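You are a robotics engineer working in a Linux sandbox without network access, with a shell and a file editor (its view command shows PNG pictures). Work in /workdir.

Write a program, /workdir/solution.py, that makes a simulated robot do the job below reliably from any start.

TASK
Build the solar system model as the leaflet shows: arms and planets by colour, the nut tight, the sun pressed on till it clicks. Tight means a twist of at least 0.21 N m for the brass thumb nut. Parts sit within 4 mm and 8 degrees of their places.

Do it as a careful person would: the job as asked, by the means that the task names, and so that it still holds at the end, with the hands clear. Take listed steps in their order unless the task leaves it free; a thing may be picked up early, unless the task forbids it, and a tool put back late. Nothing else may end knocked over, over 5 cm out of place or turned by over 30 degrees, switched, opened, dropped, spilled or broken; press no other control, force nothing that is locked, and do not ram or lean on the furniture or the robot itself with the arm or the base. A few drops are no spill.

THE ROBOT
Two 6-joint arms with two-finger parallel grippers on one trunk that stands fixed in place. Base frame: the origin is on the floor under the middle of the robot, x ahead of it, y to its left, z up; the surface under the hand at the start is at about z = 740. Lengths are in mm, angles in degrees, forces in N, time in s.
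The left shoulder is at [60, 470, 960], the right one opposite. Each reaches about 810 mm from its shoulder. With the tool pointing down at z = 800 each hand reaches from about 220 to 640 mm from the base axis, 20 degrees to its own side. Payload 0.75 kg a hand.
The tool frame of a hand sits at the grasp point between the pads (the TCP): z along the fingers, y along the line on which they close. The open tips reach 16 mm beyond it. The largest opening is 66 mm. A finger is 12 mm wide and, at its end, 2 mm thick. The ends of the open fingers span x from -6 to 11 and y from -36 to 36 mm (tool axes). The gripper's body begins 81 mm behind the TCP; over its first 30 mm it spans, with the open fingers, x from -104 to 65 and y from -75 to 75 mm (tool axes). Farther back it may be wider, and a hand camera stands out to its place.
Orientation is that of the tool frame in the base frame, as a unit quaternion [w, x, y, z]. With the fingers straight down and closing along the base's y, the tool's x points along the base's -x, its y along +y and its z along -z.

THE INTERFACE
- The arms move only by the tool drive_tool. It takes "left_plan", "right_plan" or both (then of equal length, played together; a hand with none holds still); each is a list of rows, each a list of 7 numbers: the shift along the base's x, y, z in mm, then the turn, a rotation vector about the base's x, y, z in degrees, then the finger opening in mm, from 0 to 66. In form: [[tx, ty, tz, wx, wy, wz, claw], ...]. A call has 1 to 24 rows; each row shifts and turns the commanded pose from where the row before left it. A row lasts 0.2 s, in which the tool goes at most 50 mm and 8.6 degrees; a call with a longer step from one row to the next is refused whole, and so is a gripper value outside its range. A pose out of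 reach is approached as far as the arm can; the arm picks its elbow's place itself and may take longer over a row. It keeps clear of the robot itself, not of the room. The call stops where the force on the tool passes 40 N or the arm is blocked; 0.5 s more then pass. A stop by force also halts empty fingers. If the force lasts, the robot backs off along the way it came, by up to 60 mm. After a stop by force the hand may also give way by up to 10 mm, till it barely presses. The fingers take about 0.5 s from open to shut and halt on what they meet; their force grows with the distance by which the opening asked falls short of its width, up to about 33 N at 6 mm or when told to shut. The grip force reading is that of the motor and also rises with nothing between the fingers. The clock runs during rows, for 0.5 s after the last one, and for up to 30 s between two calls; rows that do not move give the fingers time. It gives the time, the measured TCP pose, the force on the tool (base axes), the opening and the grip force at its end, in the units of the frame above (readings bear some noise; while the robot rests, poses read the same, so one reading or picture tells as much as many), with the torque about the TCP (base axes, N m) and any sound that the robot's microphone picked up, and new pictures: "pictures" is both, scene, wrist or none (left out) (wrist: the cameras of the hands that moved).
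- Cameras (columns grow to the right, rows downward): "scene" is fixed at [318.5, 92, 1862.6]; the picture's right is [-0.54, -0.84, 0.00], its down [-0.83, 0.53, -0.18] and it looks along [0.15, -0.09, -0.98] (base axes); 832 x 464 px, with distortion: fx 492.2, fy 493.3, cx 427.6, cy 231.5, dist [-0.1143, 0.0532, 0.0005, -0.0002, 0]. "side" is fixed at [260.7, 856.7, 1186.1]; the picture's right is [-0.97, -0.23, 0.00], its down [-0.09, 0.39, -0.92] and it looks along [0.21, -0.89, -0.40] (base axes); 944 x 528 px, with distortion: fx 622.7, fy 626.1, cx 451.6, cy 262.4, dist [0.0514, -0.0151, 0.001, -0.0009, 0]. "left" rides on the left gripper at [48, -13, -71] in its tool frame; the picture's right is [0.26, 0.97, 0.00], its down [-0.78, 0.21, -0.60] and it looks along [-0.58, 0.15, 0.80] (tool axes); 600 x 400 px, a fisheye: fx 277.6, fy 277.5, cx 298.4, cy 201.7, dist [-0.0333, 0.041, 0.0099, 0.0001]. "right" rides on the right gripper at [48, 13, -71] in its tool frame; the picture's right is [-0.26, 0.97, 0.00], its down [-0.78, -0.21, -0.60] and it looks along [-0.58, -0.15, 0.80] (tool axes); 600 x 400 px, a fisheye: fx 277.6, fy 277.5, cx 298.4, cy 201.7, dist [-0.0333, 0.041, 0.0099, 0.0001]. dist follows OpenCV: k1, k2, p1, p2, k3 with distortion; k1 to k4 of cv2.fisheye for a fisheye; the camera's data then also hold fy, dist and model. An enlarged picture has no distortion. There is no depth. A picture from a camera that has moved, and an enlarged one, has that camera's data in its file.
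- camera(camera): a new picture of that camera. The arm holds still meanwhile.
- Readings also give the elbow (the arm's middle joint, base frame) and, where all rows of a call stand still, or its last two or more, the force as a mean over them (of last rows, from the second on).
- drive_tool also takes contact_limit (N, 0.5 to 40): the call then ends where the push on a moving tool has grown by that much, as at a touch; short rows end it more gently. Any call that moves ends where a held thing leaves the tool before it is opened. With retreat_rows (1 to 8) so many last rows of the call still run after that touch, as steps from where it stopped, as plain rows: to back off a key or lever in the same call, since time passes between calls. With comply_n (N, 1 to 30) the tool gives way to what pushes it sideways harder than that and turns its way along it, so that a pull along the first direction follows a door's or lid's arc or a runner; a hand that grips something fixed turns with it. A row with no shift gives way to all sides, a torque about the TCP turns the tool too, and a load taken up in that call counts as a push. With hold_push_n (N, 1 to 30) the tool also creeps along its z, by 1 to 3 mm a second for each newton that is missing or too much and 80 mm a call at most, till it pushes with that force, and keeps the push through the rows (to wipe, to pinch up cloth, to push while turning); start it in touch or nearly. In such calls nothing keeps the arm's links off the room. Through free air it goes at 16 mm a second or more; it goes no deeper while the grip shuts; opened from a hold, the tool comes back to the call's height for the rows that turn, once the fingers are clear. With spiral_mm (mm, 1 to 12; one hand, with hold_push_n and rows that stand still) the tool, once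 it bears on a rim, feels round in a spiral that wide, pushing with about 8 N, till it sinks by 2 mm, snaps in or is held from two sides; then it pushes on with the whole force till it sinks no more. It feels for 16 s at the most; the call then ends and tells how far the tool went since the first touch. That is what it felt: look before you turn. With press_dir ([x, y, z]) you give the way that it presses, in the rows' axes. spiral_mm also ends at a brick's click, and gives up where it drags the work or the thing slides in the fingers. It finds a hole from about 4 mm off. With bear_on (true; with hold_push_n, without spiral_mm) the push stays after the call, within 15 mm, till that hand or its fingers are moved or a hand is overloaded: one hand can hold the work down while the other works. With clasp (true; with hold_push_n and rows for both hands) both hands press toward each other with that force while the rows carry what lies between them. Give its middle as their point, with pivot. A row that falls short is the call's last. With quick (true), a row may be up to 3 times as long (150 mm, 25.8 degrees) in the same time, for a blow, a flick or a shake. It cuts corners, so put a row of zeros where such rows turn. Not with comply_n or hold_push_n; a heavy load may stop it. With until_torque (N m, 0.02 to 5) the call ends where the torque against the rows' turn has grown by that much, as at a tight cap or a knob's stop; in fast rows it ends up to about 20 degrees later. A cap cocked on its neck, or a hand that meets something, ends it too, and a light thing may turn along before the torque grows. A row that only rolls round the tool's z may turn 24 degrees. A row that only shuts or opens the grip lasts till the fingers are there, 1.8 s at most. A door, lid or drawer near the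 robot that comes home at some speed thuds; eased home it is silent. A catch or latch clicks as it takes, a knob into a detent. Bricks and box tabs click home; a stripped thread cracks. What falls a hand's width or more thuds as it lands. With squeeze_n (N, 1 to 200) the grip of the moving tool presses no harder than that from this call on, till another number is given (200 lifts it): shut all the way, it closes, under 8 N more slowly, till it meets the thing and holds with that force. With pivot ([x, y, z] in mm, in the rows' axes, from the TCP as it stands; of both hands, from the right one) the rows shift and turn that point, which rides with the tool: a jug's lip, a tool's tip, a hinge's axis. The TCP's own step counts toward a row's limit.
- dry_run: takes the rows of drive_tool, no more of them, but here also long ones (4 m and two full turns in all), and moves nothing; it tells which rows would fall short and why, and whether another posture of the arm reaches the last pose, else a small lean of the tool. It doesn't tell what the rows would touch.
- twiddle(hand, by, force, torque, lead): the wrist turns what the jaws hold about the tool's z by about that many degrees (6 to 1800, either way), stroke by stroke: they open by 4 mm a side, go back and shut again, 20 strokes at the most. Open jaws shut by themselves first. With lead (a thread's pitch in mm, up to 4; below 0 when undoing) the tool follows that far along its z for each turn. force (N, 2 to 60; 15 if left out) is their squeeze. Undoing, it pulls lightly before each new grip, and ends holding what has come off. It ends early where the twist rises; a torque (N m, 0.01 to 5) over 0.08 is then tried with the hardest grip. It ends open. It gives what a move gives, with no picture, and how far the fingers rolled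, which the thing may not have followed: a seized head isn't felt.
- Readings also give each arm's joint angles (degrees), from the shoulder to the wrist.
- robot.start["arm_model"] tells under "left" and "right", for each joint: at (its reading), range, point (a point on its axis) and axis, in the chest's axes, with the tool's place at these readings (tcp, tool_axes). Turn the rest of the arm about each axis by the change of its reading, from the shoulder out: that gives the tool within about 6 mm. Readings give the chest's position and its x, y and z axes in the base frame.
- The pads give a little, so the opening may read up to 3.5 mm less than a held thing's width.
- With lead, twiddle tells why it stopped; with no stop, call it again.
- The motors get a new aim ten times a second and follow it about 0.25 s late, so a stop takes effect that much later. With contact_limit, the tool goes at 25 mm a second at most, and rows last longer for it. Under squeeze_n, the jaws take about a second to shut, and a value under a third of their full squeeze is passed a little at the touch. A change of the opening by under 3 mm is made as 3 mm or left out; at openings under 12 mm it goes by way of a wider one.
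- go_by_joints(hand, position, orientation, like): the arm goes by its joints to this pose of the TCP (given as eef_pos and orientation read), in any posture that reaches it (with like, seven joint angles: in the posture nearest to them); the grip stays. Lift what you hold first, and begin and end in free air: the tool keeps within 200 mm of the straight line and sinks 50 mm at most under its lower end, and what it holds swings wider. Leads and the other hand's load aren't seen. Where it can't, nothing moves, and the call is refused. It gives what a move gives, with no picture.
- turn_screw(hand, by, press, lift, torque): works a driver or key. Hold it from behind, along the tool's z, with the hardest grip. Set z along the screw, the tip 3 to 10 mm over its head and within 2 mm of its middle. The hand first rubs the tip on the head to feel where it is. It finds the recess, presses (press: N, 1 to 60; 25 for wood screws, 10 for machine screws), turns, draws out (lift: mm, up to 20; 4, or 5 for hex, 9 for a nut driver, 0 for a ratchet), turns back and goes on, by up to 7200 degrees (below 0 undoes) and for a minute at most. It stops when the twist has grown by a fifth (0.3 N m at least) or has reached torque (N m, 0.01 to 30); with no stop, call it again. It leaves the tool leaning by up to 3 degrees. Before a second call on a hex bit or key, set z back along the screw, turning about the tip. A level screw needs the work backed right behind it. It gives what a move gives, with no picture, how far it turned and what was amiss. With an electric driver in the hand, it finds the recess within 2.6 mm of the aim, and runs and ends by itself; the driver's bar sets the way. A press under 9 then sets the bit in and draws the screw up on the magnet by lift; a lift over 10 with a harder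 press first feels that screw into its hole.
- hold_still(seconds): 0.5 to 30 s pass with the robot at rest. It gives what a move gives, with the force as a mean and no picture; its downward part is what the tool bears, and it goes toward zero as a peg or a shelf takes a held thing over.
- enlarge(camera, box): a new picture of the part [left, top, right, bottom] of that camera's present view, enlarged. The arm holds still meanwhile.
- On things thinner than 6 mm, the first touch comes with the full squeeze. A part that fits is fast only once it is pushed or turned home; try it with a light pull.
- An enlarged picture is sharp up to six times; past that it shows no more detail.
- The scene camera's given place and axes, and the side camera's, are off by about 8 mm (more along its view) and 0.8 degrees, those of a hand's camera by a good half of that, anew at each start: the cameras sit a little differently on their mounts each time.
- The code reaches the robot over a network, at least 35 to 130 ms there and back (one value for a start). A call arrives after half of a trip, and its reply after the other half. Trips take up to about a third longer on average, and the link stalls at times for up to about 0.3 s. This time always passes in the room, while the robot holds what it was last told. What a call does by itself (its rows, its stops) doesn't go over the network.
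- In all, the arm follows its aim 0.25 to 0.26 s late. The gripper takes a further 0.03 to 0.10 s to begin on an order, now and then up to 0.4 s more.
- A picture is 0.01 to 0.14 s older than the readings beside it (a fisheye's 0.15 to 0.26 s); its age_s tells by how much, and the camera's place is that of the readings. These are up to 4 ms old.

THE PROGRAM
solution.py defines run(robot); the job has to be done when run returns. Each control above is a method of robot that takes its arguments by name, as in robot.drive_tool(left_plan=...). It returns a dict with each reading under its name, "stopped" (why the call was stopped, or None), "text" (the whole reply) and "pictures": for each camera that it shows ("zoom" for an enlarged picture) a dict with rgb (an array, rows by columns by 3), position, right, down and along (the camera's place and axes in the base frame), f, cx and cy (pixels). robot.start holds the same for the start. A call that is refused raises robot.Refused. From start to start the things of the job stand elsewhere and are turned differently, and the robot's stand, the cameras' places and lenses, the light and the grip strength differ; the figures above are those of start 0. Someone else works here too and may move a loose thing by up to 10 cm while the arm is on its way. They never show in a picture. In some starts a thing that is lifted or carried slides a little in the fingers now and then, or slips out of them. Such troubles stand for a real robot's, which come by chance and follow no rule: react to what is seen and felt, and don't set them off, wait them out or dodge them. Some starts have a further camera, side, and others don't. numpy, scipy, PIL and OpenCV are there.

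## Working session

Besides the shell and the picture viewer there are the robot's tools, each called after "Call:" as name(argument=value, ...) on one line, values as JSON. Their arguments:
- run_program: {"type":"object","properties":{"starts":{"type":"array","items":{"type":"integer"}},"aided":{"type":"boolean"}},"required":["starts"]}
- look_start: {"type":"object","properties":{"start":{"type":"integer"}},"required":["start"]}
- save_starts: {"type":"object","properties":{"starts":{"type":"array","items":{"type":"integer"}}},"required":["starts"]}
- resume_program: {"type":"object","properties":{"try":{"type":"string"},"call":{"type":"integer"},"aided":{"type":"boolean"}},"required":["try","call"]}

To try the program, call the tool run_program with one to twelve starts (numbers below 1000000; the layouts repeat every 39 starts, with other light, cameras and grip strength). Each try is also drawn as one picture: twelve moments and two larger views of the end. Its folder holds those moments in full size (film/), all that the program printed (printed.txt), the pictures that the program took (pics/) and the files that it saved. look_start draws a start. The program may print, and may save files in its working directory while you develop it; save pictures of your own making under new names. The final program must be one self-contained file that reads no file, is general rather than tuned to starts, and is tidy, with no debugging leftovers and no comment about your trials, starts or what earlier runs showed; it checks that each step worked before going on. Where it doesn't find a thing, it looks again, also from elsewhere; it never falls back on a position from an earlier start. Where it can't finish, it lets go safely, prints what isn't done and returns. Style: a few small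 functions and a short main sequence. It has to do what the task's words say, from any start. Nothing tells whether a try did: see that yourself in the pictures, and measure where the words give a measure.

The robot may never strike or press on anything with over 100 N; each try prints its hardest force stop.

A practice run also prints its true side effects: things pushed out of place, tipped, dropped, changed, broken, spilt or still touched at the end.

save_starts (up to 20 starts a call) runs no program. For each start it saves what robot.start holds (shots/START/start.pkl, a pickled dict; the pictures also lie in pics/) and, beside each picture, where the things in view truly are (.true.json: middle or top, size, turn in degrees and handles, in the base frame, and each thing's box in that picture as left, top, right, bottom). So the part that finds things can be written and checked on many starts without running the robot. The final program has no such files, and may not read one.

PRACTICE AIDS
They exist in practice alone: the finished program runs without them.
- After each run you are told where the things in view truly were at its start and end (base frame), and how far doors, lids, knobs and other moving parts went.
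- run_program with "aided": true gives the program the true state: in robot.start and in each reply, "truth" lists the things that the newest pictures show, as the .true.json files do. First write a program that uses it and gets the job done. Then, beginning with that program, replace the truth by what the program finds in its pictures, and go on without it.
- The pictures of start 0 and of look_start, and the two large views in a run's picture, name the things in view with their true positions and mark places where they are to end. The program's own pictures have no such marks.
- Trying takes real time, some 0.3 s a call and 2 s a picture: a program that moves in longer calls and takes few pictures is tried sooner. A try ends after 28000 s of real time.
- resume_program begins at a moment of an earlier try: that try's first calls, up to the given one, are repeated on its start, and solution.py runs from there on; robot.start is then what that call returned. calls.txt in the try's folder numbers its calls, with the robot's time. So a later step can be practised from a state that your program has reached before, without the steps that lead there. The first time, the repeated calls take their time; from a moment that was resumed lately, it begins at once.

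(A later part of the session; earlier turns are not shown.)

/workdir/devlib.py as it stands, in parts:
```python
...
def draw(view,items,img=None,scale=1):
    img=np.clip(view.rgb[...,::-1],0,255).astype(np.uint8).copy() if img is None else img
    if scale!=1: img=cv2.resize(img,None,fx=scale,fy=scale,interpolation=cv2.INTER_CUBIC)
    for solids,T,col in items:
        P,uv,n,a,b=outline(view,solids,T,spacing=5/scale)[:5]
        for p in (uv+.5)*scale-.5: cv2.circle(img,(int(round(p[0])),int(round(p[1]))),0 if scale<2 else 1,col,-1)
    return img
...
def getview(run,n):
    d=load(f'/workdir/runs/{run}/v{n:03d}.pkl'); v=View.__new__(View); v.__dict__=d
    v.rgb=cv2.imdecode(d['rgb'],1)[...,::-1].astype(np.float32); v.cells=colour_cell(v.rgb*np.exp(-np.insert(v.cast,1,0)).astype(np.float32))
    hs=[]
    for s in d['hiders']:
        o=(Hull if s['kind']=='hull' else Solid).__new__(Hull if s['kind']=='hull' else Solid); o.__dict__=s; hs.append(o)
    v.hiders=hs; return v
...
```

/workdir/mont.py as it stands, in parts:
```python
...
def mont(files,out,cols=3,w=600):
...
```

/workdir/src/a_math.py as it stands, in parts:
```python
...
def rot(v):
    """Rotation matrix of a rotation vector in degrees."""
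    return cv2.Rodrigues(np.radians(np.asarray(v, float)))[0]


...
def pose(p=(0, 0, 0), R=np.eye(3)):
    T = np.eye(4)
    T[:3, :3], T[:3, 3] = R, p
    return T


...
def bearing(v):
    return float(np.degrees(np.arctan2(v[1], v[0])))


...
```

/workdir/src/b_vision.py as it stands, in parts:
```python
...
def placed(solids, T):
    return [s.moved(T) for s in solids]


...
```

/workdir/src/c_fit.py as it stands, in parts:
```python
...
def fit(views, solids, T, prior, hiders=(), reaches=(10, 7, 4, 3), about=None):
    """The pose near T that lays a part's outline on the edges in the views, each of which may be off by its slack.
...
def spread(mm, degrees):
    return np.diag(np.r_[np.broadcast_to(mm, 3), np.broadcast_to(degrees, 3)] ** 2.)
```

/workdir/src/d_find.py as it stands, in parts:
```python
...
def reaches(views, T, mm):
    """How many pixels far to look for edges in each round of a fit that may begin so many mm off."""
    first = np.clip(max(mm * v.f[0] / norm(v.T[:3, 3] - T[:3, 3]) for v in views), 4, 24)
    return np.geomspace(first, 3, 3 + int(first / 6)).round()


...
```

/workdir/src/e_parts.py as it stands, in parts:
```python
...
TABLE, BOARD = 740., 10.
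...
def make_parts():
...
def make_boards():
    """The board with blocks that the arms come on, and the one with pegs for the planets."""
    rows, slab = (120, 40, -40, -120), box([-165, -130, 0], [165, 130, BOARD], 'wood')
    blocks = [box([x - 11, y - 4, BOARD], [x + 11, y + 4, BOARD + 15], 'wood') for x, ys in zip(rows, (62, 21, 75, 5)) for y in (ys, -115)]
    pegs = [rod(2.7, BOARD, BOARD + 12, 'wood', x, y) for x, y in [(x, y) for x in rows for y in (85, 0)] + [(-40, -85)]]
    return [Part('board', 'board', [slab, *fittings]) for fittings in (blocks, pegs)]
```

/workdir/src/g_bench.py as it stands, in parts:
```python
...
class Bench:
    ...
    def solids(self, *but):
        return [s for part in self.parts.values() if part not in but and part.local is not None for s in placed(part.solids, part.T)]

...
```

```bash
cd /workdir && cat src/j_skills.py src/k_site.py
```

```text
# ---------------------------------------------------------------- handling
def above_clutter(hand, T, way):
    """The tool pose, moved back along a direction, at which the hand and what it holds are above the clutter."""
    lowest = min([at(T, 16 * Z)[2] - 8] + [at(T @ part.local, part.skin)[:, 2].min() for part in [hand.held] if part])
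    length = max((CLUTTER + MARGIN - lowest) / way[2], 40)
    return next((pose(k * way) @ T for k in np.linspace(length, 25, 8) if strain(hand.solve(pose(k * way) @ T)) < np.inf), T)


def withdraw(hand):
    """Draws the open hand back along its fingers."""
    T = hand.T
    hand.line_to(T @ pose(-18 * Z), within=4, tries=2, mm=9)
    hand.line_to(above_clutter(hand, T, -T[:3, 2]), within=8, tries=2)


def take(hand, part, grasp):
    """Shuts the fingers on a part, which they centre, and checks by their gap that they hold it."""
    T = part.T
    hand.set_opening(0)
    gap = hand.reads('finger_gap')
    note('gap', gap, grasp.width, gap_between(hand.T, T @ grasp.G))
    if not -5 < gap - grasp.width < 2.5:
        hand.set_opening(grasp.width + 14)
        raise snag(hand, 'fingers met something') if gap > grasp.width else Trouble(f'the {hand.name} hand missed the {part.name}')
    hand.held, part.grasp = part, grasp
    off = at(inv(hand.T) @ T, grasp.point) - at(inv(grasp.G), grasp.point)
    part.put(hand.T @ pose(off * [1, 0, 1]) @ inv(grasp.G), hand)


def close_in(hand, T):
    """Brings the open fingers along their length to a pose, unless they meet something on the way."""
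    hand.line_to(T @ pose(-13 * Z), within=1.5, tries=3, weights=(1, 1, .6, .5, .5, .5))
    hand.line_to(T, tries=1, mm=5)
    note('close in', hand.miss(T))
    if norm(hand.miss(T)[:3]) > 7:
        raise snag(hand, 'fingers met something')
    hand.line_to(T, within=1.3, tries=3, mm=5, weights=(1, 1, 1, .4, .4, .4))


def snag(hand, what):
    """Notes that something unseen may stand at the fingertips."""
    hand.bench.snags += [ball(5, 0, 'unknown').moved(hand.T @ pose([3, s * hand.opening / 2, 14])) for s in (-1, 1)]
    return Trouble(f'the {hand.name} {what}')


def pick(part, hold, views):
    """Takes a part from where it rests, after a last look from close by, and lifts it."""
    hand, G = hold.hand, inv(part.T) @ hold.T @ hold.grasp.G
    hand.opening, hiders = hold.opening, hand.bench.solids(part)
    park(hand.other)
    travel(hand, above_clutter(hand, part.T @ G, -(part.T @ G)[:3, 2]))
    hand.line_to(part.T @ G @ pose(-30 * Z), within=2, rest=2)
    view = hand.picture(at(part.T, hold.grasp.point), min(part.size + 15, 55))
    T, score, _ = refine([view] + views[-2:], part, part.T, about_middle(part, part.T, 3, 3), hiders, 3.)
    note('last look', score, overlap([view], part, T, hiders), gap_between(part.T, T))
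    if overlap([view], part, T, hiders) < .3:
        raise Trouble(f'the {part.name} is no longer where it was')
    part.put(T)
    close_in(hand, T @ G)
    take(hand, part, hold.grasp)
    start = hand.T
    hand.line_to(pose(22 * Z) @ start, within=4, tries=2, mm=8)
    hand.line_to(above_clutter(hand, start, Z), within=8, tries=2, mm=20)


def let_go(hand, play):
    part, hand.held = hand.held, None
    if part.carrier is hand:
        part.put(part.T)
    hand.set_opening(hand.reads('finger_gap') + 2 * play + 1)


def watch(hand, goal, earlier=()):
    """Puts the other hand where its camera sees the held part and the place that it is to go to, from a new side."""
    bench, part, other = hand.bench, hand.held, hand.other
    near, other.opening = part.core[np.linalg.norm(part.core - part.foot, axis=1) < 45], OPEN
    points, across = np.vstack([at(part.T, near), at(goal, near[::3]) + 4 * Z]), hand.T[:3, 1]

    def wish(sights, q):
        return ((angle(sights, -Z) - 65) / 20) ** 2 + (np.abs(sights @ across) - .7) ** 2 * 4 + sameness(sights, points, earlier)

    final = goal @ inv(part.local)
    avoid = [s for back in (0, 70) for s in hand.solids(final @ pose(-back * Z), part.grasp.width + 12)]
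    travel(other, vantage(other, points, bench.solids(part, part.on) + hand.solids(), wish, (150, 330), avoid=avoid), rest=3)


def in_hand(hand, part, mm, degrees):
    """Covariance of a held part's pose: it may have slid and turned between the pads."""
    J, R = np.eye(6), block_diag(hand.T[:3, :3], hand.T[:3, :3])
    J[:3, 3:] = np.radians(np.cross(np.eye(3), part.T[:3, :3] @ part.grasp.point))
    tilt = degrees if part.stemmed else degrees / 2
    return J @ R @ spread([mm, mm / 2, mm], [tilt, degrees, tilt]) @ R.T @ J.T


def sight_support(bench, part, views):
    """The pose of what a part goes on, and the views shifted to agree on it. The base's pose is noted."""
    on = part.on
    solids = on.solids + (placed(on.on.solids, inv(on.local)) if part.kind == 'ring' else [])
    views = [view.behind(bench.solids(on, part, on.on if part.kind == 'ring' else None)) for view in views]
    T, _, share, views = fit(views, solids, on.T, spread([3, 3, 1.5], [.3, .3, 2]), placed(part.solids, part.T), reaches(views, part.T, 4))
    note('support', share, gap_between(on.T, T))
    if share < .25:
        raise Trouble(f'the {on.name} is not where it was')
    if on is bench.base:
        on.put(upright(T))
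    for view in views:
        view.slack = .15
    return T, views


def shows_stem(view, part, T):
    eye = view.T[:3, 3]
    return cast(placed(part.solids, T) + view.hiders, eye, unit(at(T, [part.foot]) - eye))[0][0] == 1


def measure(hand):
    """Makes out with both cameras how the hand holds its part, and where the part's seat is. Returns the latter.
    The other camera looks from further sides until a ball's stem shows plainly from two, or is seen to be on its pin."""
    bench, part = hand.bench, hand.held
    target, radius = at(part.T, part.foot), 60 if part.on is bench.base else 48
    pictures = [hand.picture(target, radius)]
    for count in range(3):
        if count:
            watch(hand, tool_for(part, part.goal, 0) @ part.local, pictures)
        pictures.append(hand.other.picture(target, radius))
        on, views = sight_support(bench, part, pictures)
        hiders = placed(part.on.solids, on)
        T, score, plain = aim_stem(views, part, track(views, part, part.T, in_hand(hand, part, 2, 4), hiders), hiders, part.T)
        offset = at(T, part.foot) - at(on @ part.seat, part.foot)
        note('measure', score, gap_between(part.T, T), offset, sum(shows_stem(view, part, T) for view in views))
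        if not part.stemmed or norm(offset * [2, 2, 1]) < 5 or plain and sum(shows_stem(view, part, T) for view in views) > 1:
            break
    part.put(T, hand)
    return on @ part.seat


def hand_over(giver, hold):
    """Passes the held part to the other hand."""
    part, taker, G = giver.held, hold.hand, hold.grasp.G
    T = meeting(present_hold(giver), hold)
    if T is None:
        raise Trouble(f'the hands find no place to pass the {part.name}')
    taker.opening = min(hold.grasp.width + 14, OPEN)
    travel(giver, T @ inv(part.local))
    giver.line_to(T @ inv(part.local), within=5)
    travel(taker, part.T @ G @ pose(-70 * Z))
    taker.line_to(part.T @ G @ pose(-35 * Z), within=2, rest=2)
    views = [h.picture(at(part.T, hold.grasp.point), min(part.size + 15, 55)) for h in (taker, giver)]
    T, score, _ = aim_stem(views, part, track(views, part, part.T, about_middle(part, part.T, 3, 4)), (), part.T)
    note('handover look', score, gap_between(part.T, T))
    shifted = part.turned(T, part.T) > 15 or norm(at(T, hold.grasp.point) - at(part.T, hold.grasp.point)) > 15
    part.put(T, giver)
    if shifted:
        raise Trouble(f'the {part.name} has shifted in the fingers')
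    close_in(taker, T @ G)
    take(taker, part, hold.grasp)
    let_go(giver, 6)
    giver.line_to(giver.T @ pose(-20 * Z), within=4, tries=2, mm=9)
    giver.line_to(giver.T @ pose(-60 * Z), within=8, tries=1)


def tool_for(part, goal, lift):
    """The tool pose that holds the part so high over its goal; a round part keeps the way that it is turned."""
    if part.kind != 'arm':
        goal = goal @ turn(rotvec(inv(goal) @ part.T) * Z)
    return pose(lift * Z) @ goal @ inv(part.local)


def bring(hold):
    """Carries the held part to a little above its seat, where the other hand's camera watches it."""
    hand, part = hold.hand, hold.hand.held
    park(hand.other)
    tool = pose((part.stroke + 11) * Z) @ hold.T @ inv(part.local)
    travel(hand, above_clutter(hand, tool, Z))
    hand.line_to(above_clutter(hand, tool, Z), within=5, tries=2)
    hand.line_to(tool, within=2, tries=2)
    watch(hand, hold.T)


def go_down(hand, goal, attempt):
    """Lines the held part up just over its seat and lowers it; it is pushed only where it does not plainly bear on a rim.
    Returns whether the hand has gone down as far as the part slides freely."""
    part = hand.held
    miss = hand.line_to(tool_for(part, goal, part.stroke + 2), within=.9, tries=7, point=at(part.local, part.foot), weights=(1, 1, .4, .3, .3, .3))
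    note('hover', miss, part.offset(goal) - part.stroke * Z)
    if miss > 3:
        return False
    hand.along([pose((part.stroke - 6 - part.offset(goal)[2]) * Z) @ hand.T], mm=2)
    note('entry', part.offset(goal) - part.stroke * Z)
    on_rim = part.offset(goal)[2] > part.stroke - 3.5
    if on_rim and attempt % 3 == 2 and not part.stemmed:
        hand.push(5, .6, spiral_mm=3)
    elif on_rim and norm(part.offset(goal)[:2]) > 2.4:
        return False
    for feel in range(3):
        if feel:
            hand.push(5, .6, spiral_mm=1)
        hand.push(5, .6 + max(part.offset(goal)[2] - part.proud, 0) / 11)
        note('pushed', part.offset(goal))
        if not part.proud + 5 < part.offset(goal)[2] < part.stroke - 12:
            break
    return part.offset(goal)[2] < part.proud + 5


def insert(hand):
    """Puts the held part on its seat, and sees that it is on before the hand lets go; after a miss it lifts it and tries again."""
    part, held = hand.held, hand.held.local
    for attempt in range(8):
        goal = measure(hand)
        if part.turned(part.local, held) > 12 or norm((part.local - held)[:3, 3]) > 8:
            raise Trouble(f'the {part.name} has shifted in the fingers')
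        if go_down(hand, goal, attempt) and part.rise(measure(hand)) < min(part.proud + 6, part.stroke - 5):
            return
        hand.line_to(pose((part.stroke + 6 - part.offset(goal)[2]) * Z) @ hand.T, within=3, tries=2, mm=6, rest=2)
    raise Trouble(f'the {part.name} does not go on to its seat')


def sight_seated(views, part, on):
    """The pose of a part that has been put on its seat but may not be down all the way; on is the pose of its support."""
    goal, hiders = on @ part.seat, placed(part.on.solids, on)
    prior = about_middle(part, goal, 2, 2)
    found = [refine(views, part, pose(rise * Z) @ goal, prior, hiders) for rise in np.arange(0, min(part.stroke, 16), 3.5)]
    found.append(track(views, part, pose(part.proud * Z) @ goal, prior, hiders))
    return aim_stem(views, part, max(found, key=lambda match: match.score), hiders, goal)


def seat(hold):
    """Brings the held part to its seat, lets go of it and notes where it is then seen."""
    hand, part, bench = hold.hand, hold.hand.held, hold.hand.bench
    bring(hold)
    insert(hand)
    let_go(hand, (hold.opening - hold.grasp.width) / 2)
    withdraw(hand)
    views = [h.picture(at(part.goal, part.middle), min(part.size + 20, 70)) for h in bench.hands]
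    on, views = sight_support(bench, part, views)
    T, score, _ = sight_seated(views, part, on)
    note('CHECK', part.name, score, gap_between(on @ part.seat, T))
    part.put(part.on.T @ inv(on) @ T)
    if score < .1:
        raise Trouble(f'the {part.name} is not to be seen in its place')


def hold_from_above(hand, part, point, tool_point, opening, lean):
    """The hold with a point of the tool at a point of a part on its seat; the fingers may lean by so many degrees."""
    choices = [Grasp(pose(point - R @ tool_point, R), point, opening - 2, angle(R[:, 2], -Z) / 6) for R in random_axes(200, lean)]
    room = Room(hand.bench.solids(part) + hand.bench.walls())
    return min(holds(hand, choices, part.goal[None], 0., room, (1,), lambda grasp: TABLE), key=lambda hold: hold.cost)


def approach(hold):
    """Brings a hand's open fingers to a hold."""
    hand, T = hold.hand, hold.T @ hold.grasp.G
    hand.opening = hold.opening
    travel(hand, T @ pose(-70 * Z))
    hand.line_to(T @ pose(-45 * Z))
    close_in(hand, T)


def press(bench, part, forces):
    """Presses a part down with the fingertips, with one force after the other until it clicks. Returns whether it did."""
    (level, gap), heard = part.crown, bench.clicks
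    point = (level + part.offset(part.goal)[2] + 4) * Z
    hold = min((hold_from_above(hand, part, point, [2.75, 0, 16], gap, 30) for hand in bench.hands), key=lambda hold: hold.cost)
    if hold.T is None:
        raise Trouble(f'no hand gets at the {part.name} from above')
    hand = hold.hand
    park(hand.other)
    approach(hold)
    for force in forces:
        if bench.clicks == heard:
            hand.push(force, 2)
            note('press', force, at(hand.T, [2.75, 0, 16]) - at(part.goal, level * Z), np.array(hand.reads('contact_force')), hand.reads('finger_gap'))
    hand.line_to(pose(15 * Z) @ hand.T, tries=1, mm=6)
    withdraw(hand)
    return bench.clicks > heard


def install(bench, part):
    """Gets a part from wherever it is on to its seat."""
    if not part.carrier:
        views = locate(bench, part)
        if part.rise(part.goal) > part.stroke - 5:
            pick(part, plan(bench, part), views)
            save(bench, part.name + ' picked')
        elif part.rise(part.goal) > part.proud + 2.5 and part.crown:
            press(bench, part, (6,) if part.kind == 'ring' else (6, 12))
            locate(bench, part)
    if part.carrier:
        while (hold := onward(part.carrier)).hand is not part.carrier:
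            hand_over(part.carrier, hold)
        seat(hold)
    if part.rise(part.goal) > part.proud + 2.5:
        raise Trouble(f'the {part.name} does not sit in its place')
    part.put(part.goal @ pose(part.rise(part.goal) * bool(part.proud) * Z), part.on)


# ---------------------------------------------------------------- making room for the model
PIN_RADII = np.array([SOCKET_RING + length - 12 for _, _, length, _ in PLANETS.values()])
SWEEP = np.maximum(PIN_RADII + [radius for *_, radius in PLANETS.values()], 95)


def gap_to_site(points, start, middles, yaws):
    """For each site of the base, how far points lie outside the finished model there and outside the base's way to it."""
    offsets, ways = points[:, :2] - middles[:, None, :2], (start - middles)[:, None, :2]
    turns = np.degrees(np.arctan2(offsets[..., 1], offsets[..., 0])) - yaws[:, None]
    along = np.clip((offsets * ways).sum(-1) / ((ways ** 2).sum(-1) + 1), 0, 1)
    beside = np.linalg.norm(offsets - along[..., None] * ways, axis=-1) - 75
    return np.minimum(np.linalg.norm(offsets, axis=-1) - np.interp(turns, np.arange(0, 360, 45), SWEEP, period=360), beside)


def choose_site(bench):
    """A pose of the base on bare table at which the hands reach all its seats, and the loose parts that are in its way."""
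    (places, space), start = bench.space, bench.base.T
    places = places[space > 92]
    middles, yaws = np.repeat(places, 24, 0), np.tile(np.arange(0, 360, 15), len(places))
    turns = np.radians(yaws[:, None] + np.arange(0, 360, 45))
    pins = middles[:, None, :2] + PIN_RADII[:, None] * np.stack([np.cos(turns), np.sin(turns)], -1)

    def beyond(hand, points, reach):
        return np.maximum(np.linalg.norm(points[..., :2] - shoulder(hand)[:2], axis=-1) - reach, 0)

    costs = (beyond('right', middles, 550) / 18) ** 2 + (beyond('left', middles, 570) / 50) ** 2
    costs += ((beyond('right', pins, 600) / 70) ** 2 + np.maximum(bench.edge + 20 - pins[..., 0], 0) / 90).sum(1)
    costs += np.abs(wrap(yaws - bearing(start[:3, 0]))) / 200
    gaps = {part: gap_to_site(at(part.T, part.skin[:25]), start[:3, 3], middles, yaws).min(1) for part in bench.loose()}
    costs += sum((2 if part.kind == 'arm' else 1.2) * np.clip((40 - gap) / 20, 0, 1) for part, gap in gaps.items())
    best = costs.argmin()
    note('site', middles[best], yaws[best], costs[best], {part.name: int(gap[best]) for part, gap in gaps.items() if gap[best] < 50})
    return pose(middles[best], rot(yaws[best] * Z)), [part for part, gap in gaps.items() if gap[best] < 20]


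def spare_holds(hand, part, choices):
    """The holds by which a hand can lay a part on bare table, away from the other parts and from the model's site."""
    bench, site, (places, space) = hand.bench, hand.bench.site, hand.bench.space
    others = np.vstack([at(other.T, other.skin[:40]) for other in bench.loose() + bench.model() if other is not part])
    gaps = gap_to_site(places, bench.base.T[:3, 3], site[None, :3, 3], np.array([bearing(site[:3, 0])]))[0]
    gaps = np.min([space + 15, gaps - 15, cdist(places[:, :2], others[:, :2]).min(1) - 10], 0) - part.size
    reach = np.linalg.norm(places - shoulder(hand.name), axis=1)
    costs = np.exp((35 - gaps) / 15) + np.exp((reach - 650) / 40) + np.exp((bench.edge + 90 - places[:, 0]) / 30) + (places[:, 1] / 600) ** 4
    spots = RANDOM.choice(np.argsort(costs)[:12], 150)
    R = Rotation.from_rotvec(RANDOM.uniform(0, 2 * np.pi, (150, 1)) * Z).as_matrix() @ RANDOM.choice([*part.rests, part.T[:3, :3]], 150)
    lowest = (R @ part.skin.T)[:, 2].min(1)
    lying = poses(places[spots] - R @ part.middle * [1, 1, 0] - lowest[:, None] * Z, R)
    return holds(hand, choices, lying, costs[spots], Room(bench.solids(part) + bench.walls()), (7,), lambda grasp: TABLE - 4)


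def set_down(hand):
    """Lays the held part on a spare place of the table."""
    part = hand.held
    hold = spare_holds(hand, part, [present_hold(hand).grasp])[0]
    if hold.T is None:
        raise Trouble(f'there is no place to lay the {part.name} down')
    tool = hold.T @ hold.grasp.G
    park(hand.other)
    travel(hand, above_clutter(hand, tool, Z))
    hand.line_to(pose(12 * Z) @ tool, within=4, tries=2, mm=25)
    hand.line_to(pose(-2 * Z) @ tool, tries=1, mm=4)
    let_go(hand, 7)
    withdraw(hand)


def clear_away(bench, part):
    """Moves a loose part out of the model's way."""
    if not part.carrier:
        views, choices = locate(bench, part), grasps(bench.hands[0], part)
        ways = [(a.cost + b.cost, a) for hand in bench.hands
                for a, b in zip(pick_holds(hand, part, choices), spare_holds(hand, part, choices))]
        cost, hold = min(ways, key=lambda way: way[0])
        if cost == np.inf:
            raise Trouble(f'no hand can take the {part.name} out of the way')
        pick(part, hold, views)
    set_down(part.carrier)
    locate(bench, part)


def drag_plan(bench):
    """The hand, the grasp at the post and the tool poses by which to take the base as far toward its site as one grip allows."""
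    start, choices, ways = bench.base.T, grasps(bench.hands[0], bench.base), []
    step = gap_between(start, bench.site)
    for hand in bench.hands:
        for share in (1, .6, .3, 0):
            stations = np.array([nudge(start, step * [k, k, 0, 0, 0, k * share]) for k in np.linspace(0, 1, 12)])
            tools = stations[None] @ np.array([grasp.G for grasp in choices])[:, None]
            q = hand.solve(np.concatenate([pose(70 * Z) @ tools[:, :1], tools], 1))
            costs = strain(q).max(1) + (angle(tools[:, 0, :3, 2], -Z) / 25) ** 2 + (1 - share) * abs(step[5]) / 25
            costs[np.abs(np.diff(q, axis=1)).max((1, 2)) > 45] = np.inf
            ways.append((costs.min(), hand, choices[costs.argmin()], tools[costs.argmin()]))
    cost, *way = min(ways, key=lambda way: way[0])
    if cost == np.inf:
        raise Trouble('no hand reaches the base')
    return way


def drag_base(bench):
    """Slides the base to its site by its post, with most of its weight taken off the table; as near as it will go."""
    base, site = bench.base, bench.site
    for _ in range(4):
        step = gap_between(base.T, site)
        note('drag', step)
        if norm(step[:2]) < 20 and abs(step[5]) < 12:
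            return
        hand, grasp, tools = drag_plan(bench)
        hand.opening = 30
        park(hand.other)
        travel(hand, pose(70 * Z) @ tools[0])
        hand.line_to(pose(60 * Z) @ tools[0])
        hand.line_to(tools[0], mm=15)
        take(hand, base, grasp)
        hand.lean(5 * Z)
        shift = pose(hand.T[:3, 3] - tools[0][:3, 3])
        hand.along([shift @ tool for tool in tools[1:]], mm=15)
        note('dragged', gap_between(base.T, site))
        hand.push(2, 1)
        let_go(hand, 11)
        base.put(upright(base.T))
        hand.line_to(pose(75 * Z) @ hand.T, within=8, tries=2, mm=15)
        locate_base(bench)
    bench.site = base.T
```

```bash
cd /workdir && cat src/l_nut.py src/m_main.py dev.py x9.py x10.py; cat sub.py; cat devlib.py | head -80
```

```text
# ---------------------------------------------------------------- the nut and the sun
TIGHT = .26  # N m at the wrist: the twist asked for, and a margin for the friction of the joint and the noise of its reading


def steadying_hold(hand, avoid):
    """The hold at an arm of the model, as far out as can be, by which a hand keeps the base from turning."""
    bench, found = hand.bench, []
    for arm in [part for part in bench.model() if part.kind == 'arm']:
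        choices = [grasp for grasp in grasps(hand, arm) if abs(grasp.G[1, 1]) > .9 and grasp.point[0] > 25]
        room = Room(bench.solids(arm) + bench.walls() + avoid)
        found += holds(hand, choices, arm.T[None], 0., room, (7, 5), lambda grasp: TABLE + 22)
    return min((hold._replace(cost=hold.cost + 300 / (SOCKET_RING + hold.grasp.point[0])) for hold in found), key=lambda hold: hold.cost)


def nut_holds(bench):
    """One hand's hold round the nut, with its wrist free to roll, and the other hand's hold that steadies the base."""
    nut, pairs = bench.parts['nut'], []
    for hand in bench.hands:
        hold = hold_from_above(hand, nut, (9 + nut.offset(nut.goal)[2]) * Z, 3 * Z, 46, 0)
        if hold.T is not None:
            T = hold.T @ hold.grasp.G
            pairs.append((hold, steadying_hold(hand.other, hand.solids(T, OPEN)[-2:] + [rod(125, -190, -55, 'black').moved(T), rod(65, -55, 16, 'black').moved(T)])))
    hold, steady = min(pairs, key=lambda pair: pair[0].cost + pair[1].cost, default=(None, None))
    if hold is None or steady.T is None:
        raise Trouble('the hands do not get at the nut and the base together')
    note('nut holds', brief(hold), brief(steady))
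    return hold, steady


def new_grip(hand, nut):
    """Opens the fingers, turns them back as far as they go and grips the nut again."""
    middle = at(nut.goal, 18.5 * Z)
    hand.set_opening(52)
    hand.line_to(pose(middle, hand.T[:3, :3]), within=5, tries=2, point=0 * Z, mm=8)
    hand.roll(-145 - hand.side * hand.joints()[5], 23)
    hand.line_to(pose(middle, axes(-Z, hand.T[:3, 0])), within=1.5, tries=4, point=0 * Z, mm=8)
    hand.set_opening(0)
    note('grip', hand.T[:3, 3] - nut.goal[:3, 3], angle(hand.T[:3, 2], -Z), hand.reads('finger_gap'), hand.reads('gripper_force'))
    if not 25 < hand.reads('finger_gap') < 32:
        raise Trouble('the fingers have lost the nut')


def pull_tight(hand):
    """Turns the nut by small steps until the pads slip on it, which shows as the hand wandering off. Returns the greatest twist."""
    start, twists = hand.T[:2, 3], [0.]
    while len(twists) < 10 and norm(hand.T[:2, 3] - start) < 3:
        hand.roll(2, 1.5, rest=2)
        twists.append(hand.twist())
        note('twist', hand.twist(), hand.joints()[5], hand.reads('finger_gap'), hand.T[:2, 3] - start)
    hand.roll(-2, 1.5)
    return max(twists)


def screw_down(hand, nut):
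    """Runs the nut down its thread, stroke by stroke, and pulls it as tight as the grip allows."""
    twists = []
    for _ in range(18):
        new_grip(hand, nut)
        if twists and twists[-1] > TIGHT / 2:
            twists.append(pull_tight(hand))
        else:
            twists = [TIGHT] * bool(hand.roll(275, 6, until_torque=.12)['stopped'])
        note('stroke', hand.joints()[5], hand.twist(), hand.T[:3, 3] - nut.goal[:3, 3], angle(hand.T[:3, 2], -Z), hand.reads('finger_gap'))
        if len(twists) > 3 and max(twists[1:]) > TIGHT:
            return
    raise Trouble('the nut does not get tight')


def tighten(bench):
    """Tightens the nut while the other hand holds the base, and sees that it is down on the disc."""
    nut = bench.parts['nut']
    hold, steady = nut_holds(bench)
    park(steady.hand)
    approach(hold)
    approach(steady)
    steady.hand.set_opening(0)
    note('steady', steady.hand.reads('finger_gap'))
    if not 8 < steady.hand.reads('finger_gap') < 15:
        raise Trouble('the fingers missed the arm')
    screw_down(hold.hand, nut)
    for each in (hold, steady):
        each.hand.set_opening(each.opening)
    for each in (steady, hold):
        withdraw(each.hand)
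    park(steady.hand)
    if seen_rise(bench, nut) > 2:
        raise Trouble('the nut has stuck above the disc')


def seen_rise(bench, part):
    """How high over its seat a part that is on the post is seen to stand."""
    locate_base(bench)
    hand, views = bench.free_hand(part.centre), []
    for _ in range(2):
        views.append(look(hand, part, views))
    on, views = sight_support(bench, part, views)
    T, score, _ = sight_seated(views, part, on)
    note('seen rise', part.name, score, gap_between(on @ part.seat, T))
    if score < .2:
        raise Trouble(f'the {part.name} is not to be seen on the post')
    part.put(part.on.T @ inv(on) @ T, part.on)
    return part.rise(part.goal)


def click_sun(bench):
    """Presses the sun until it clicks, or is seen to be down all the way."""
    sun = bench.parts['sun']
    clicked = press(bench, sun, (8, 14, 20, 26, 30))
    if seen_rise(bench, sun) > 2 + 2 * clicked:
        raise Trouble('the sun does not click home')


# ---------------------------------------------------------------- the job
ORDER = ['mars', 'earth', 'venus', 'mercury', 'neptune', 'uranus', 'saturn', 'jupiter']  # as in the leaflet


def back_off(hand):
    """Gets a hand up and out of whatever it was doing."""
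    if hand.held is hand.bench.base:
        let_go(hand, 11)
    if hand.held:
        hand.line_to(above_clutter(hand, hand.T, Z), within=8, tries=2, mm=12)
    elif hand.T[2, 3] < CLUTTER + 100 or hand.other.held:
        hand.set_opening(max(hand.opening, hand.reads('finger_gap') + 14 * (hand.opening == 0)))
        withdraw(hand)


def recover(bench, afresh):
    """Gets the hands clear and makes out where the base is; to begin afresh, a held part is laid down."""
    for hand in sorted(bench.hands, key=lambda hand: bool(hand.held)):
        back_off(hand)
    if bench.site is not None:
        locate_base(bench)
    for hand in bench.hands:
        if hand.held and afresh:
            set_down(hand)


def persist(step, bench, *arguments):
    """Does a step, and after any trouble recovers and tries it again."""
    bench.snags = []
    for attempt in range(10):
        try:
            if attempt:
                recover(bench, attempt % 3 == 0)
            return step(bench, *arguments)
        except Trouble as trouble:
            note('TROUBLE', trouble)
            reason = trouble
    raise Hopeless(reason)


def survey(bench):
    """Calibrates both hands on the base, which must not move meanwhile, and picks out all parts from above."""
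    base_from_above(bench)
    before = bench.base.T
    for hand in bench.hands:
        calibrate(hand)
        park(hand)
    views = base_from_above(bench)
    if norm(gap_between(before, bench.base.T)) > 3:
        raise Trouble('the base was moved during the calibration')
    bench.space = free_space(views[0], bench.edge)
    pick_out(bench, [part for part in bench.parts.values() if part.on], views)
    save(bench, 'survey')


def make_room(bench):
    """Looks closely at all parts, chooses where to build the model and clears that place."""
    for part in sorted(bench.loose(), key=lambda part: part.centre[1]):
        persist(locate, bench, part)
    save(bench, 'located')
    bench.site, in_the_way = choose_site(bench)
    for part in in_the_way:
        persist(clear_away, bench, part)


def put_on(bench, names):
    """Puts these parts on the model in their order, and again any that is then not seen in its place."""
    parts = [bench.parts[name] for name in names]
    for last in (False, True):
        for part in parts:
            if not part.seated:
                if part.kind == 'arm':
                    persist(drag_base, bench)
                persist(install, bench, part)
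                save(bench, part.name)
        if not last and len(parts) > 2:
            persist(look_over, bench, parts)


def clear_hands(bench):
    recover(bench, True) if any(hand.held or hand.T[2, 3] < CLUTTER + 50 for hand in bench.hands) else None
    for hand in bench.hands:
        park(hand)


def build(bench):
    persist(survey, bench)
    make_room(bench)
    put_on(bench, [name + ' arm' for name in ORDER])
    put_on(bench, ['clamp disc', 'nut'])
    persist(tighten, bench)
    put_on(bench, ['sun'])
    persist(click_sun, bench)
    put_on(bench, ORDER + ['ring'])


# ---------------------------------------------------------------- dev
import sys, pickle, time, os, traceback
np.set_printoptions(precision=1,suppress=True,linewidth=200)
LOG=None; BENCH=None; T0=time.time(); NV=[0]; LIMIT=[40]
def fmt(x):
    if isinstance(x,(float,np.floating)): return '%.2f'%x
    return str(x)
CAP=[1e9]
def note(*a):
    global LOG
    if a[0]=='STATE' and time.time()-T0>CAP[0]: raise Hopeless('dev time')
    LOG=LOG or open('log.txt','w',buffering=1)
    if a[0]=='TROUBLE':
        LIMIT[0]-=1
        if LIMIT[0]<0: LOG.write(f'{a}\n'); raise Hopeless('dev limit')
    LOG.write('[%d c%d t%.0f] '%(time.time()-T0,getattr(BENCH,'calls',0),BENCH.readings['time'] if BENCH else 0)+' '.join(map(fmt,a))+'\n')
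def brief(x): return f"({x.hand.name} c{x.cost:.1f} p{x.grasp.point.round()} w{x.grasp.width} lean{int(angle((x.T @ x.grasp.G)[:3, 2], -Z))} o{x.opening})"
_call=Bench.call
def call(self,control,**k):
    self.calls=getattr(self,'calls',0)+1
    r=_call(self,control,**k); t=r.get('text','')
    odd=[l for l in t.split('\n') if l and not l.startswith(('time','left','right','chest','stops so far'))]
    if control not in('enlarge','camera') and (r.get('stopped') or odd): note('REPLY',control,r.get('stopped'),' | '.join(odd)[:330])
    return r
Bench.call=call
_swing=Hand.swing
def swing(self,stations,mm=40.,rest=0,**k):
    q0,s0=self.joints(),self.slack.copy(); r=_swing(self,stations,mm,rest,**k)
    if len(stations):
        with open('swings.pkl','ab') as f: pickle.dump((self.name,q0,s0,np.array(stations),self.joints(),mm,rest,self.bench.calls,r['time']),f)
    return r
Hand.swing=swing
_picture=Hand.picture
def keep(v,name='scene'):
    v.n=NV[0]; NV[0]+=1
    d=dict(v.__dict__); d['rgb']=np.clip(v.rgb+.5,0,255).astype(np.uint8); d.pop('cells'); d['hiders']=[s.__dict__ for s in v.hiders]
    d['parts']={n:p.T for n,p in BENCH.parts.items() if p.local is not None}; d['hand']=name; d['tools']={h.name:h.T for h in BENCH.hands}
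    d['rgb']=cv2.imencode('.jpg',d['rgb'][...,::-1],[1,95])[1]; d['carriers']={n:p.carrier.name for n,p in BENCH.parts.items() if p.carrier}
    pickle.dump(d,open(f'v{v.n:03d}.pkl','wb')); note('pic',v.n,d['hand']); return v
def picture(self,*a): return keep(_picture(self,*a),self.name)
Hand.picture=picture
def save(b,tag):
    name=lambda c:None if c is None else c.name
    tag=tag.replace(' ','_')
    pickle.dump(dict(time=b.readings['time'],q=[h.joints() for h in b.hands],slack=[h.slack for h in b.hands],edge=b.edge,space=b.space,site=b.site,hands={h.name:(h.flaws,h.cast,h.opening,name(h.held)) for h in b.hands},
        parts={n:(name(p.carrier),p.local,tuple(p.grasp) if getattr(p,'grasp',None) else None) for n,p in b.parts.items()}),open(f'state_{tag}.pkl','wb')); note('STATE',tag)
def restore(b,f):
    d=pickle.load(open(f,'rb')); b.edge=d['edge']; b.space=d.get('space'); b.site=d.get('site'); al={**b.parts,**{h.name:h for h in b.hands},None:None}
    for h in b.hands: fl,h.cast,h.opening,held=d['hands'][h.name]; h.set_flaws(fl); h.held=al[held]
    for n,(c,l,g) in d['parts'].items(): p=b.parts[n]; p.carrier,p.local,p.grasp=al[c],l,Grasp(*g) if g else None
def resume(b):
    import glob
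    for f in sorted(glob.glob('../*/state_*.pkl'))[::-1]:
        d=pickle.load(open(f,'rb'))
        if abs(d.get('time',-9)-b.readings['time'])<3 and np.abs(np.array(d['q'])-[h.joints() for h in b.hands]).max()<3:
            restore(b,f); note('RESUMED',f)
            for h,s in zip(b.hands,d['slack']): h.slack=s
            return True
def run(robot):
    global BENCH
    BENCH=Bench(robot)
    try: experiment(BENCH)
    except Hopeless as e: note('HOPELESS',e); print('HOPELESS',e)
    except Exception: note(traceback.format_exc()); print("EXC")
    import resource; note('cpu',time.process_time(),'rss',resource.getrusage(0).ru_maxrss//1000)
def experiment(b):
    LIMIT[0]=8; CAP[0]=2400
    build(b)
def wood_patches(view, edge):
    places = np.stack(np.meshgrid(edge + np.arange(-5., 440, 10), np.arange(-750., 750, 10), [TABLE]), -1)[:, :, 0]
    pixels = view.pixels(places)
    table, wood = (BELIEF[PAINT[paint], view.cell(pixels)] * view.inside(pixels) for paint in ('table', 'wood'))
    patches = cv2.findContours((wood > np.maximum(table, .5)).view(np.uint8), cv2.RETR_EXTERNAL, cv2.CHAIN_APPROX_SIMPLE)[0]
    out=[]
    for p in patches:
        if cv2.contourArea(p) > 150:
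            (x,y),size,a=cv2.minAreaRect(places[p[:,0,1],p[:,0,0],:2].astype(np.float32)); out.append(pose([x,y,TABLE],rot(((a+45)%90-45)*Z))); note('patch',x,y,size,a)
    return out
def experiment(b):
    LIMIT[0]=3
    base_from_above(b)
    for hand in b.hands: calibrate(hand); park(hand)
    views=base_from_above(b); b.space = free_space(views[0], b.edge)
    pick_out(b, [part for part in b.parts.values() if part.on], views); save(b,'survey')
    boards=make_boards()
    for T in wood_patches(views[0],b.edge):
        bd=boards[int(T[1,3]<0)]; bd.put(T); h=b.free_hand(bd.centre); vs=[]; note('BOARD',int(T[1,3]<0),T[:3,3],bearing(T[:3,0]))
        for i in range(3): vs.append(look(h,bd,vs,(330,430)))
        vs=[]
        for i in range(2):
            p=at(T,bd.solids[5].T[:3,3]); pts=p+10*np.array([X,Y,-X,-Y])
            travel(h,vantage(h,pts,b.solids(),lambda s,q:((angle(s,-Z)-55)/15)**2+sameness(s,pts,vs)),rest=3); vs.append(h.picture(p,45))
        park(h)
    locate_base(b); base=b.base
    for turn_ in (90,-60):
        b.site=nudge(base.T,np.array([-10,0,0,0,0,turn_.__float__()]))
        hand, grasp, tools = drag_plan(b); hand.opening = 30; park(hand.other)
        travel(hand, pose(70 * Z) @ tools[0]); hand.line_to(pose(60 * Z) @ tools[0]); hand.line_to(tools[0], mm=15)
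        hand.set_opening(0,squeeze_n=4); note('soft',hand.reads('finger_gap'),hand.reads('gripper_force'))
        hand.set_opening(0,squeeze_n=200); note('firm',hand.reads('finger_gap'),hand.reads('gripper_force'))
        take(hand, base, grasp); T0_=hand.T
        note('f0',np.array(b.call('hold_still',seconds=1)[hand.name+'_contact_force']))
        hand.line_to(pose(12*Z)@T0_,mm=4); note('lifted',gap_between(T0_,hand.T))
        note('f1',np.array(b.call('hold_still',seconds=1)[hand.name+'_contact_force']))
        shift = pose(hand.T[:3, 3] - tools[0][:3, 3])
        hand.along([shift @ tool for tool in tools[1:]], mm=15); note('carried', gap_between(base.T, b.site))
        hand.line_to(pose(12*Z)@tools[-1],mm=8); note('carried', gap_between(base.T, b.site))
        hand.line_to(tools[-1],mm=4,tries=1); hand.push(2, 1); note('down', gap_between(base.T, b.site))
        let_go(hand, 11); base.put(upright(base.T))
        hand.line_to(pose(75 * Z) @ hand.T, within=8, tries=2, mm=15)
        locate_base(b); note('off site',gap_between(base.T,b.site))
def sub(p,*pairs):
    p='/workdir/'+p if '.' in p else __import__('glob').glob(f'/workdir/src/{p}*')[0]
    s=open(p).read()
    for a,b in zip(pairs[::2],pairs[1::2]):
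        assert s.count(a)==1,(p,a,s.count(a))
        s=s.replace(a,b)
    open(p,'w').write(s)
def fn(p,name,new):
    """replace (or with new='' delete) a top-level or method def"""
    import re
    p='/workdir/'+p if '.' in p else __import__('glob').glob(f'/workdir/src/{p}*')[0]
    L=open(p).read().split('\n'); i=[k for k,l in enumerate(L) if re.match(r'\s*(def|class) '+name+r'\b',l)]
    assert len(i)==1,(p,name,i); i=i[0]; ind=len(L[i])-len(L[i].lstrip()); j=i+1
    while j<len(L) and (not L[j].strip() or len(L[j])-len(L[j].lstrip())>ind): j+=1
    if new:
        while not L[j-1].strip(): j-=1
    L[i:j]=new.strip('\n').split('\n') if new else []
    open(p,'w').write('\n'.join(L).rstrip('\n')+'\n')
import glob,pickle,sys,time
for _f in sorted(glob.glob('/workdir/src/[a-y]_*.py')): exec(compile(open(_f).read(),_f,'exec'))
from mont import mont
np.set_printoptions(precision=2,suppress=True,linewidth=200)
def draw(view,items,img=None,scale=1):
    img=np.clip(view.rgb[...,::-1],0,255).astype(np.uint8).copy() if img is None else img
    if scale!=1: img=cv2.resize(img,None,fx=scale,fy=scale,interpolation=cv2.INTER_CUBIC)
    for solids,T,col in items:
        P,uv,n,a,b=outline(view,solids,T,spacing=5/scale)[:5]
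        for p in (uv+.5)*scale-.5: cv2.circle(img,(int(round(p[0])),int(round(p[1]))),0 if scale<2 else 1,col,-1)
    return img
def load(f): return pickle.load(open(f,'rb'))
def tpose(st,h):
    q=st[h+'_orientation']; return pose(st[h+'_eef_pos'],Rotation.from_quat([*q[1:],q[0]]).as_matrix())
def getview(run,n):
    d=load(f'/workdir/runs/{run}/v{n:03d}.pkl'); v=View.__new__(View); v.__dict__=d
    v.rgb=cv2.imdecode(d['rgb'],1)[...,::-1].astype(np.float32); v.cells=colour_cell(v.rgb*np.exp(-np.insert(v.cast,1,0)).astype(np.float32))
    hs=[]
    for s in d['hiders']:
        o=(Hull if s['kind']=='hull' else Solid).__new__(Hull if s['kind']=='hull' else Solid); o.__dict__=s; hs.append(o)
    v.hiders=hs; return v
def label(im,t): cv2.putText(im,str(t),(5,28),0,1,(0,255,0),2); return im
def note(*a): print(*a)
def save(*a): pass
def keep(*a): pass
def brief(x): return f"({x.hand.name} c{x.cost:.1f} p{x.grasp.point.round()} w{x.grasp.width} lean{int(angle((x.T @ x.grasp.G)[:3, 2], -Z))} o{x.opening})"
def offline(run,tag):
    class R: pass
    r=R(); d=load(f'/workdir/runs/{run}/state_{tag}.pkl'); r.start={'time':0,**{h+k:v for h in SIDE for k,v in (('_eef_pos',Z),('_orientation',[1,0,0,0]))}}; b=Bench(r)
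    b.edge=d['edge']; b.space=d.get('space'); b.site=d.get('site'); al={**b.parts,**{h.name:h for h in b.hands},None:None}
    for h,q in zip(b.hands,d['q']):
        fl,h.cast,h.opening,held=d['hands'][h.name]; h.set_flaws(fl); h.held=al[held]; T=forward(h.name,q)
        r.start.update({h.name+'_joint angles':np.insert(q,2,0),h.name+'_eef_pos':T[:3,3],h.name+'_orientation':np.roll(Rotation.from_matrix(T[:3,:3]).as_quat(),1),h.name+'_finger_gap':h.opening})
    for n,(c,l,g) in d['parts'].items(): p=b.parts[n]; p.carrier,p.local,p.grasp=al[c],l,Grasp(*g) if g else None
    return b
```

```bash
cd /workdir && ls runs | tail -5; for s in 3 7 12; do grep -E "BOARD|patch|pic (2[4-9]|3[0-9])" runs/039_start$s/log.txt | tr '\n' ';' | sed 's/\[[0-9]* c[0-9]* t[0-9]*\]//g'; echo; done; cat show.py; cat py; cat mont.py
```

```text
038_start5
039_start12
039_start3
039_start7
039_start9
 pic 24 right; pic 25 scene; patch 481.52 358.60 (334.37420654296875, 270.93560791015625) 7.59; patch 482.00 -275.00 (250.0, 320.0) 90.00; BOARD 0 [481.5 358.6 740. ] 7.59; pic 26 left; pic 27 left; pic 28 left; pic 29 left; pic 30 left; BOARD 1 [ 482. -275.  740.] 0.00; pic 31 right; pic 32 right; pic 33 right; pic 34 right; pic 35 right; pic 36 left; pic 37 left; pic 38 left;
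 pic 24 right; pic 25 scene; patch 479.99 255.15 (336.0801696777344, 270.66192626953125) 2.86; patch 492.00 -400.00 (329.99993896484375, 259.99993896484375) -0.00; BOARD 0 [480.  255.1 740. ] 2.86; pic 26 left; pic 27 left; pic 28 left; pic 29 left; pic 30 left; BOARD 1 [ 492. -400.  740.] 0.00; pic 31 right; pic 32 right; pic 33 right; pic 34 right; pic 35 right; pic 36 right; pic 37 left; pic 38 left;
 pic 24 right; pic 25 scene; patch 474.00 220.00 (259.99993896484375, 319.99993896484375) 90.00; patch 453.78 -395.01 (330.9916687011719, 263.6639404296875) 2.49; BOARD 0 [474. 220. 740.] 0.00; pic 26 left; pic 27 left; pic 28 left; pic 29 left; pic 30 left; BOARD 1 [ 453.8 -395.   740. ] 2.49; pic 31 right; pic 32 right; pic 33 right; pic 34 right; pic 35 right; pic 36 right; pic 37 right; pic 38 right;
from devlib import *
run=sys.argv[1]; cols=int(sys.argv[2]); w=int(sys.argv[3]); over='-o' in sys.argv; ims=[]; P=make_parts() if over else {}
ns=[]
for a in sys.argv[4:]:
    if a[0]!='-': ns+=list(range(int(a.split('-')[0]),int(a.split('-')[-1])+1))
for n in ns:
    v=getview(run,n); items=[]
    if over:
        try: parts=load(f'/workdir/runs/{run}/v{n+1:03d}.pkl')['parts'] if '-n' in sys.argv else v.parts
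        except Exception: parts=v.parts
        items=[(P[k].solids,T,(0,255,0)) for k,T in parts.items()]
    im=draw(v,items,scale=1); s=max(im.shape[:2]); im=cv2.copyMakeBorder(im,0,s-im.shape[0],0,s-im.shape[1],0); ims.append(label(im,f'{n}{v.hand[0]}'))
mont(ims,'tmp/m.png',cols,w)
#!/bin/sh
PYTHONPATH="$PYTHONPATH:/workdir" OMP_NUM_THREADS=1 OPENBLAS_NUM_THREADS=1 exec python3 "$@"
import sys,cv2,numpy as np
def mont(files,out,cols=3,w=600):
    ims=[]
    for f in files:
        i=cv2.imread(f) if isinstance(f,str) else f
        i=cv2.resize(i,(w,int(i.shape[0]*w/i.shape[1])),interpolation=cv2.INTER_AREA)
        if isinstance(f,str): cv2.putText(i,f.split('/')[-1][:-4],(3,14),0,.5,(0,255,0),1)
        ims.append(i)
    rows=[]
    for k in range(0,len(ims),cols):
        r=ims[k:k+cols]; h=max(i.shape[0] for i in r)
        r=[cv2.copyMakeBorder(i,0,h-i.shape[0],0,0,0) for i in r]
        r=np.hstack(r); rows.append(cv2.copyMakeBorder(r,0,0,0,cols*w-r.shape[1],0))
    cv2.imwrite(out,np.vstack(rows))
if __name__=='__main__':
    mont(sys.argv[3:],'/workdir/tmp/m.png',int(sys.argv[1]),int(sys.argv[2]))
def scat(x,y,c=None,w=300,h=200,title='',yr=None):
    im=np.full((h,w,3),255,np.uint8); x=np.asarray(x,float); y=np.asarray(y,float)
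    x0,x1=x.min(),x.max()+1e-6; y0,y1=(y.min(),y.max()+1e-6) if yr is None else yr
    for i in range(len(x)):
        cv2.circle(im,(int(10+(w-20)*(x[i]-x0)/(x1-x0)),int(h-10-(h-30)*(y[i]-y0)/(y1-y0))),3,(255,0,0) if c is None or c[i]>0 else (0,0,255),-1)
    cv2.putText(im,f'{title} x {x0:.2f}..{x1:.2f} y {y0:.1f}..{y1:.1f}',(2,12),0,.42,(0,0,0),1); cv2.rectangle(im,(0,0),(w-1,h-1),(0,0,0)); return im
```

```bash
cd /workdir && cat > tmp/b1.py <<'E'
from devlib import *
ims=[]
for run,ps in (('039_start3',((481.5,358.6,7.59),(482,-275,0))),('039_start7',((480,255,2.86),(492,-400,0))),('039_start12',((474,220,0),(453.8,-395,2.49)))):
    B=make_boards()
    for k,(bd,p,ns) in enumerate(zip(B,ps,((26,27,28),(31,32,33)))):
        vs=[getview(run,n) for n in ns]; P=make_parts()
        hid=[s for n,T in vs[0].parts.items() for s in placed(P[n].solids,T)]
        T=pose([p[0],p[1],TABLE],rot(p[2]*Z))
        T,_,sh,v2=fit(vs,bd.solids[:1],T,spread([8,8,2],[.3,.3,3]),hid,reaches(vs,T,12))
        print(run,k,T[:3,3],bearing(T[:3,0]),sh)
        T,_,sh,v2=fit(vs,bd.solids,T,spread([3,3,2],[.3,.3,1]),hid,reaches(vs,T,3))
        print('   ',T[:3,3],bearing(T[:3,0]),sh)
        if run=='039_start3':
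            for v in v2: ims.append(draw(v,[(bd.solids,T,(0,255,0))]))
mont(ims,'tmp/m.png',3,660)
E
./py tmp/b1.py
```

```text
039_start3 0 [479.68 350.72 738.31] 7.8130393518320185 0.4921333697214628
    [479.8  350.47 738.17] 7.888774380339714 0.3610068096714672
039_start3 1 [ 479.64 -274.65  738.7 ] 0.5890697540371268 0.5853134619196407
    [ 479.57 -274.87  738.52] 0.6703000586860843 0.4217451075325382
039_start7 0 [480.66 247.23 738.49] 2.5668799170935426 0.5597228497808567
    [480.73 247.23 738.09] 2.5587123527974436 0.4422934489485935
039_start7 1 [ 492.41 -388.87  738.81] 0.3819619490374187 0.7115544925250188
    [ 492.4  -388.88  738.7 ] 0.3959058000970316 0.466406121531124
039_start12 0 [470.77 216.33 738.73] -0.5910135752969928 0.6266195908065884
    [470.87 216.32 738.52] -0.6015848823177617 0.47852284743602796
039_start12 1 [ 453.44 -392.59  738.5 ] 2.3530251503773614 0.6376777443970477
    [ 453.54 -392.51  738.56] 2.3668586798322337 0.4224042295798365
```

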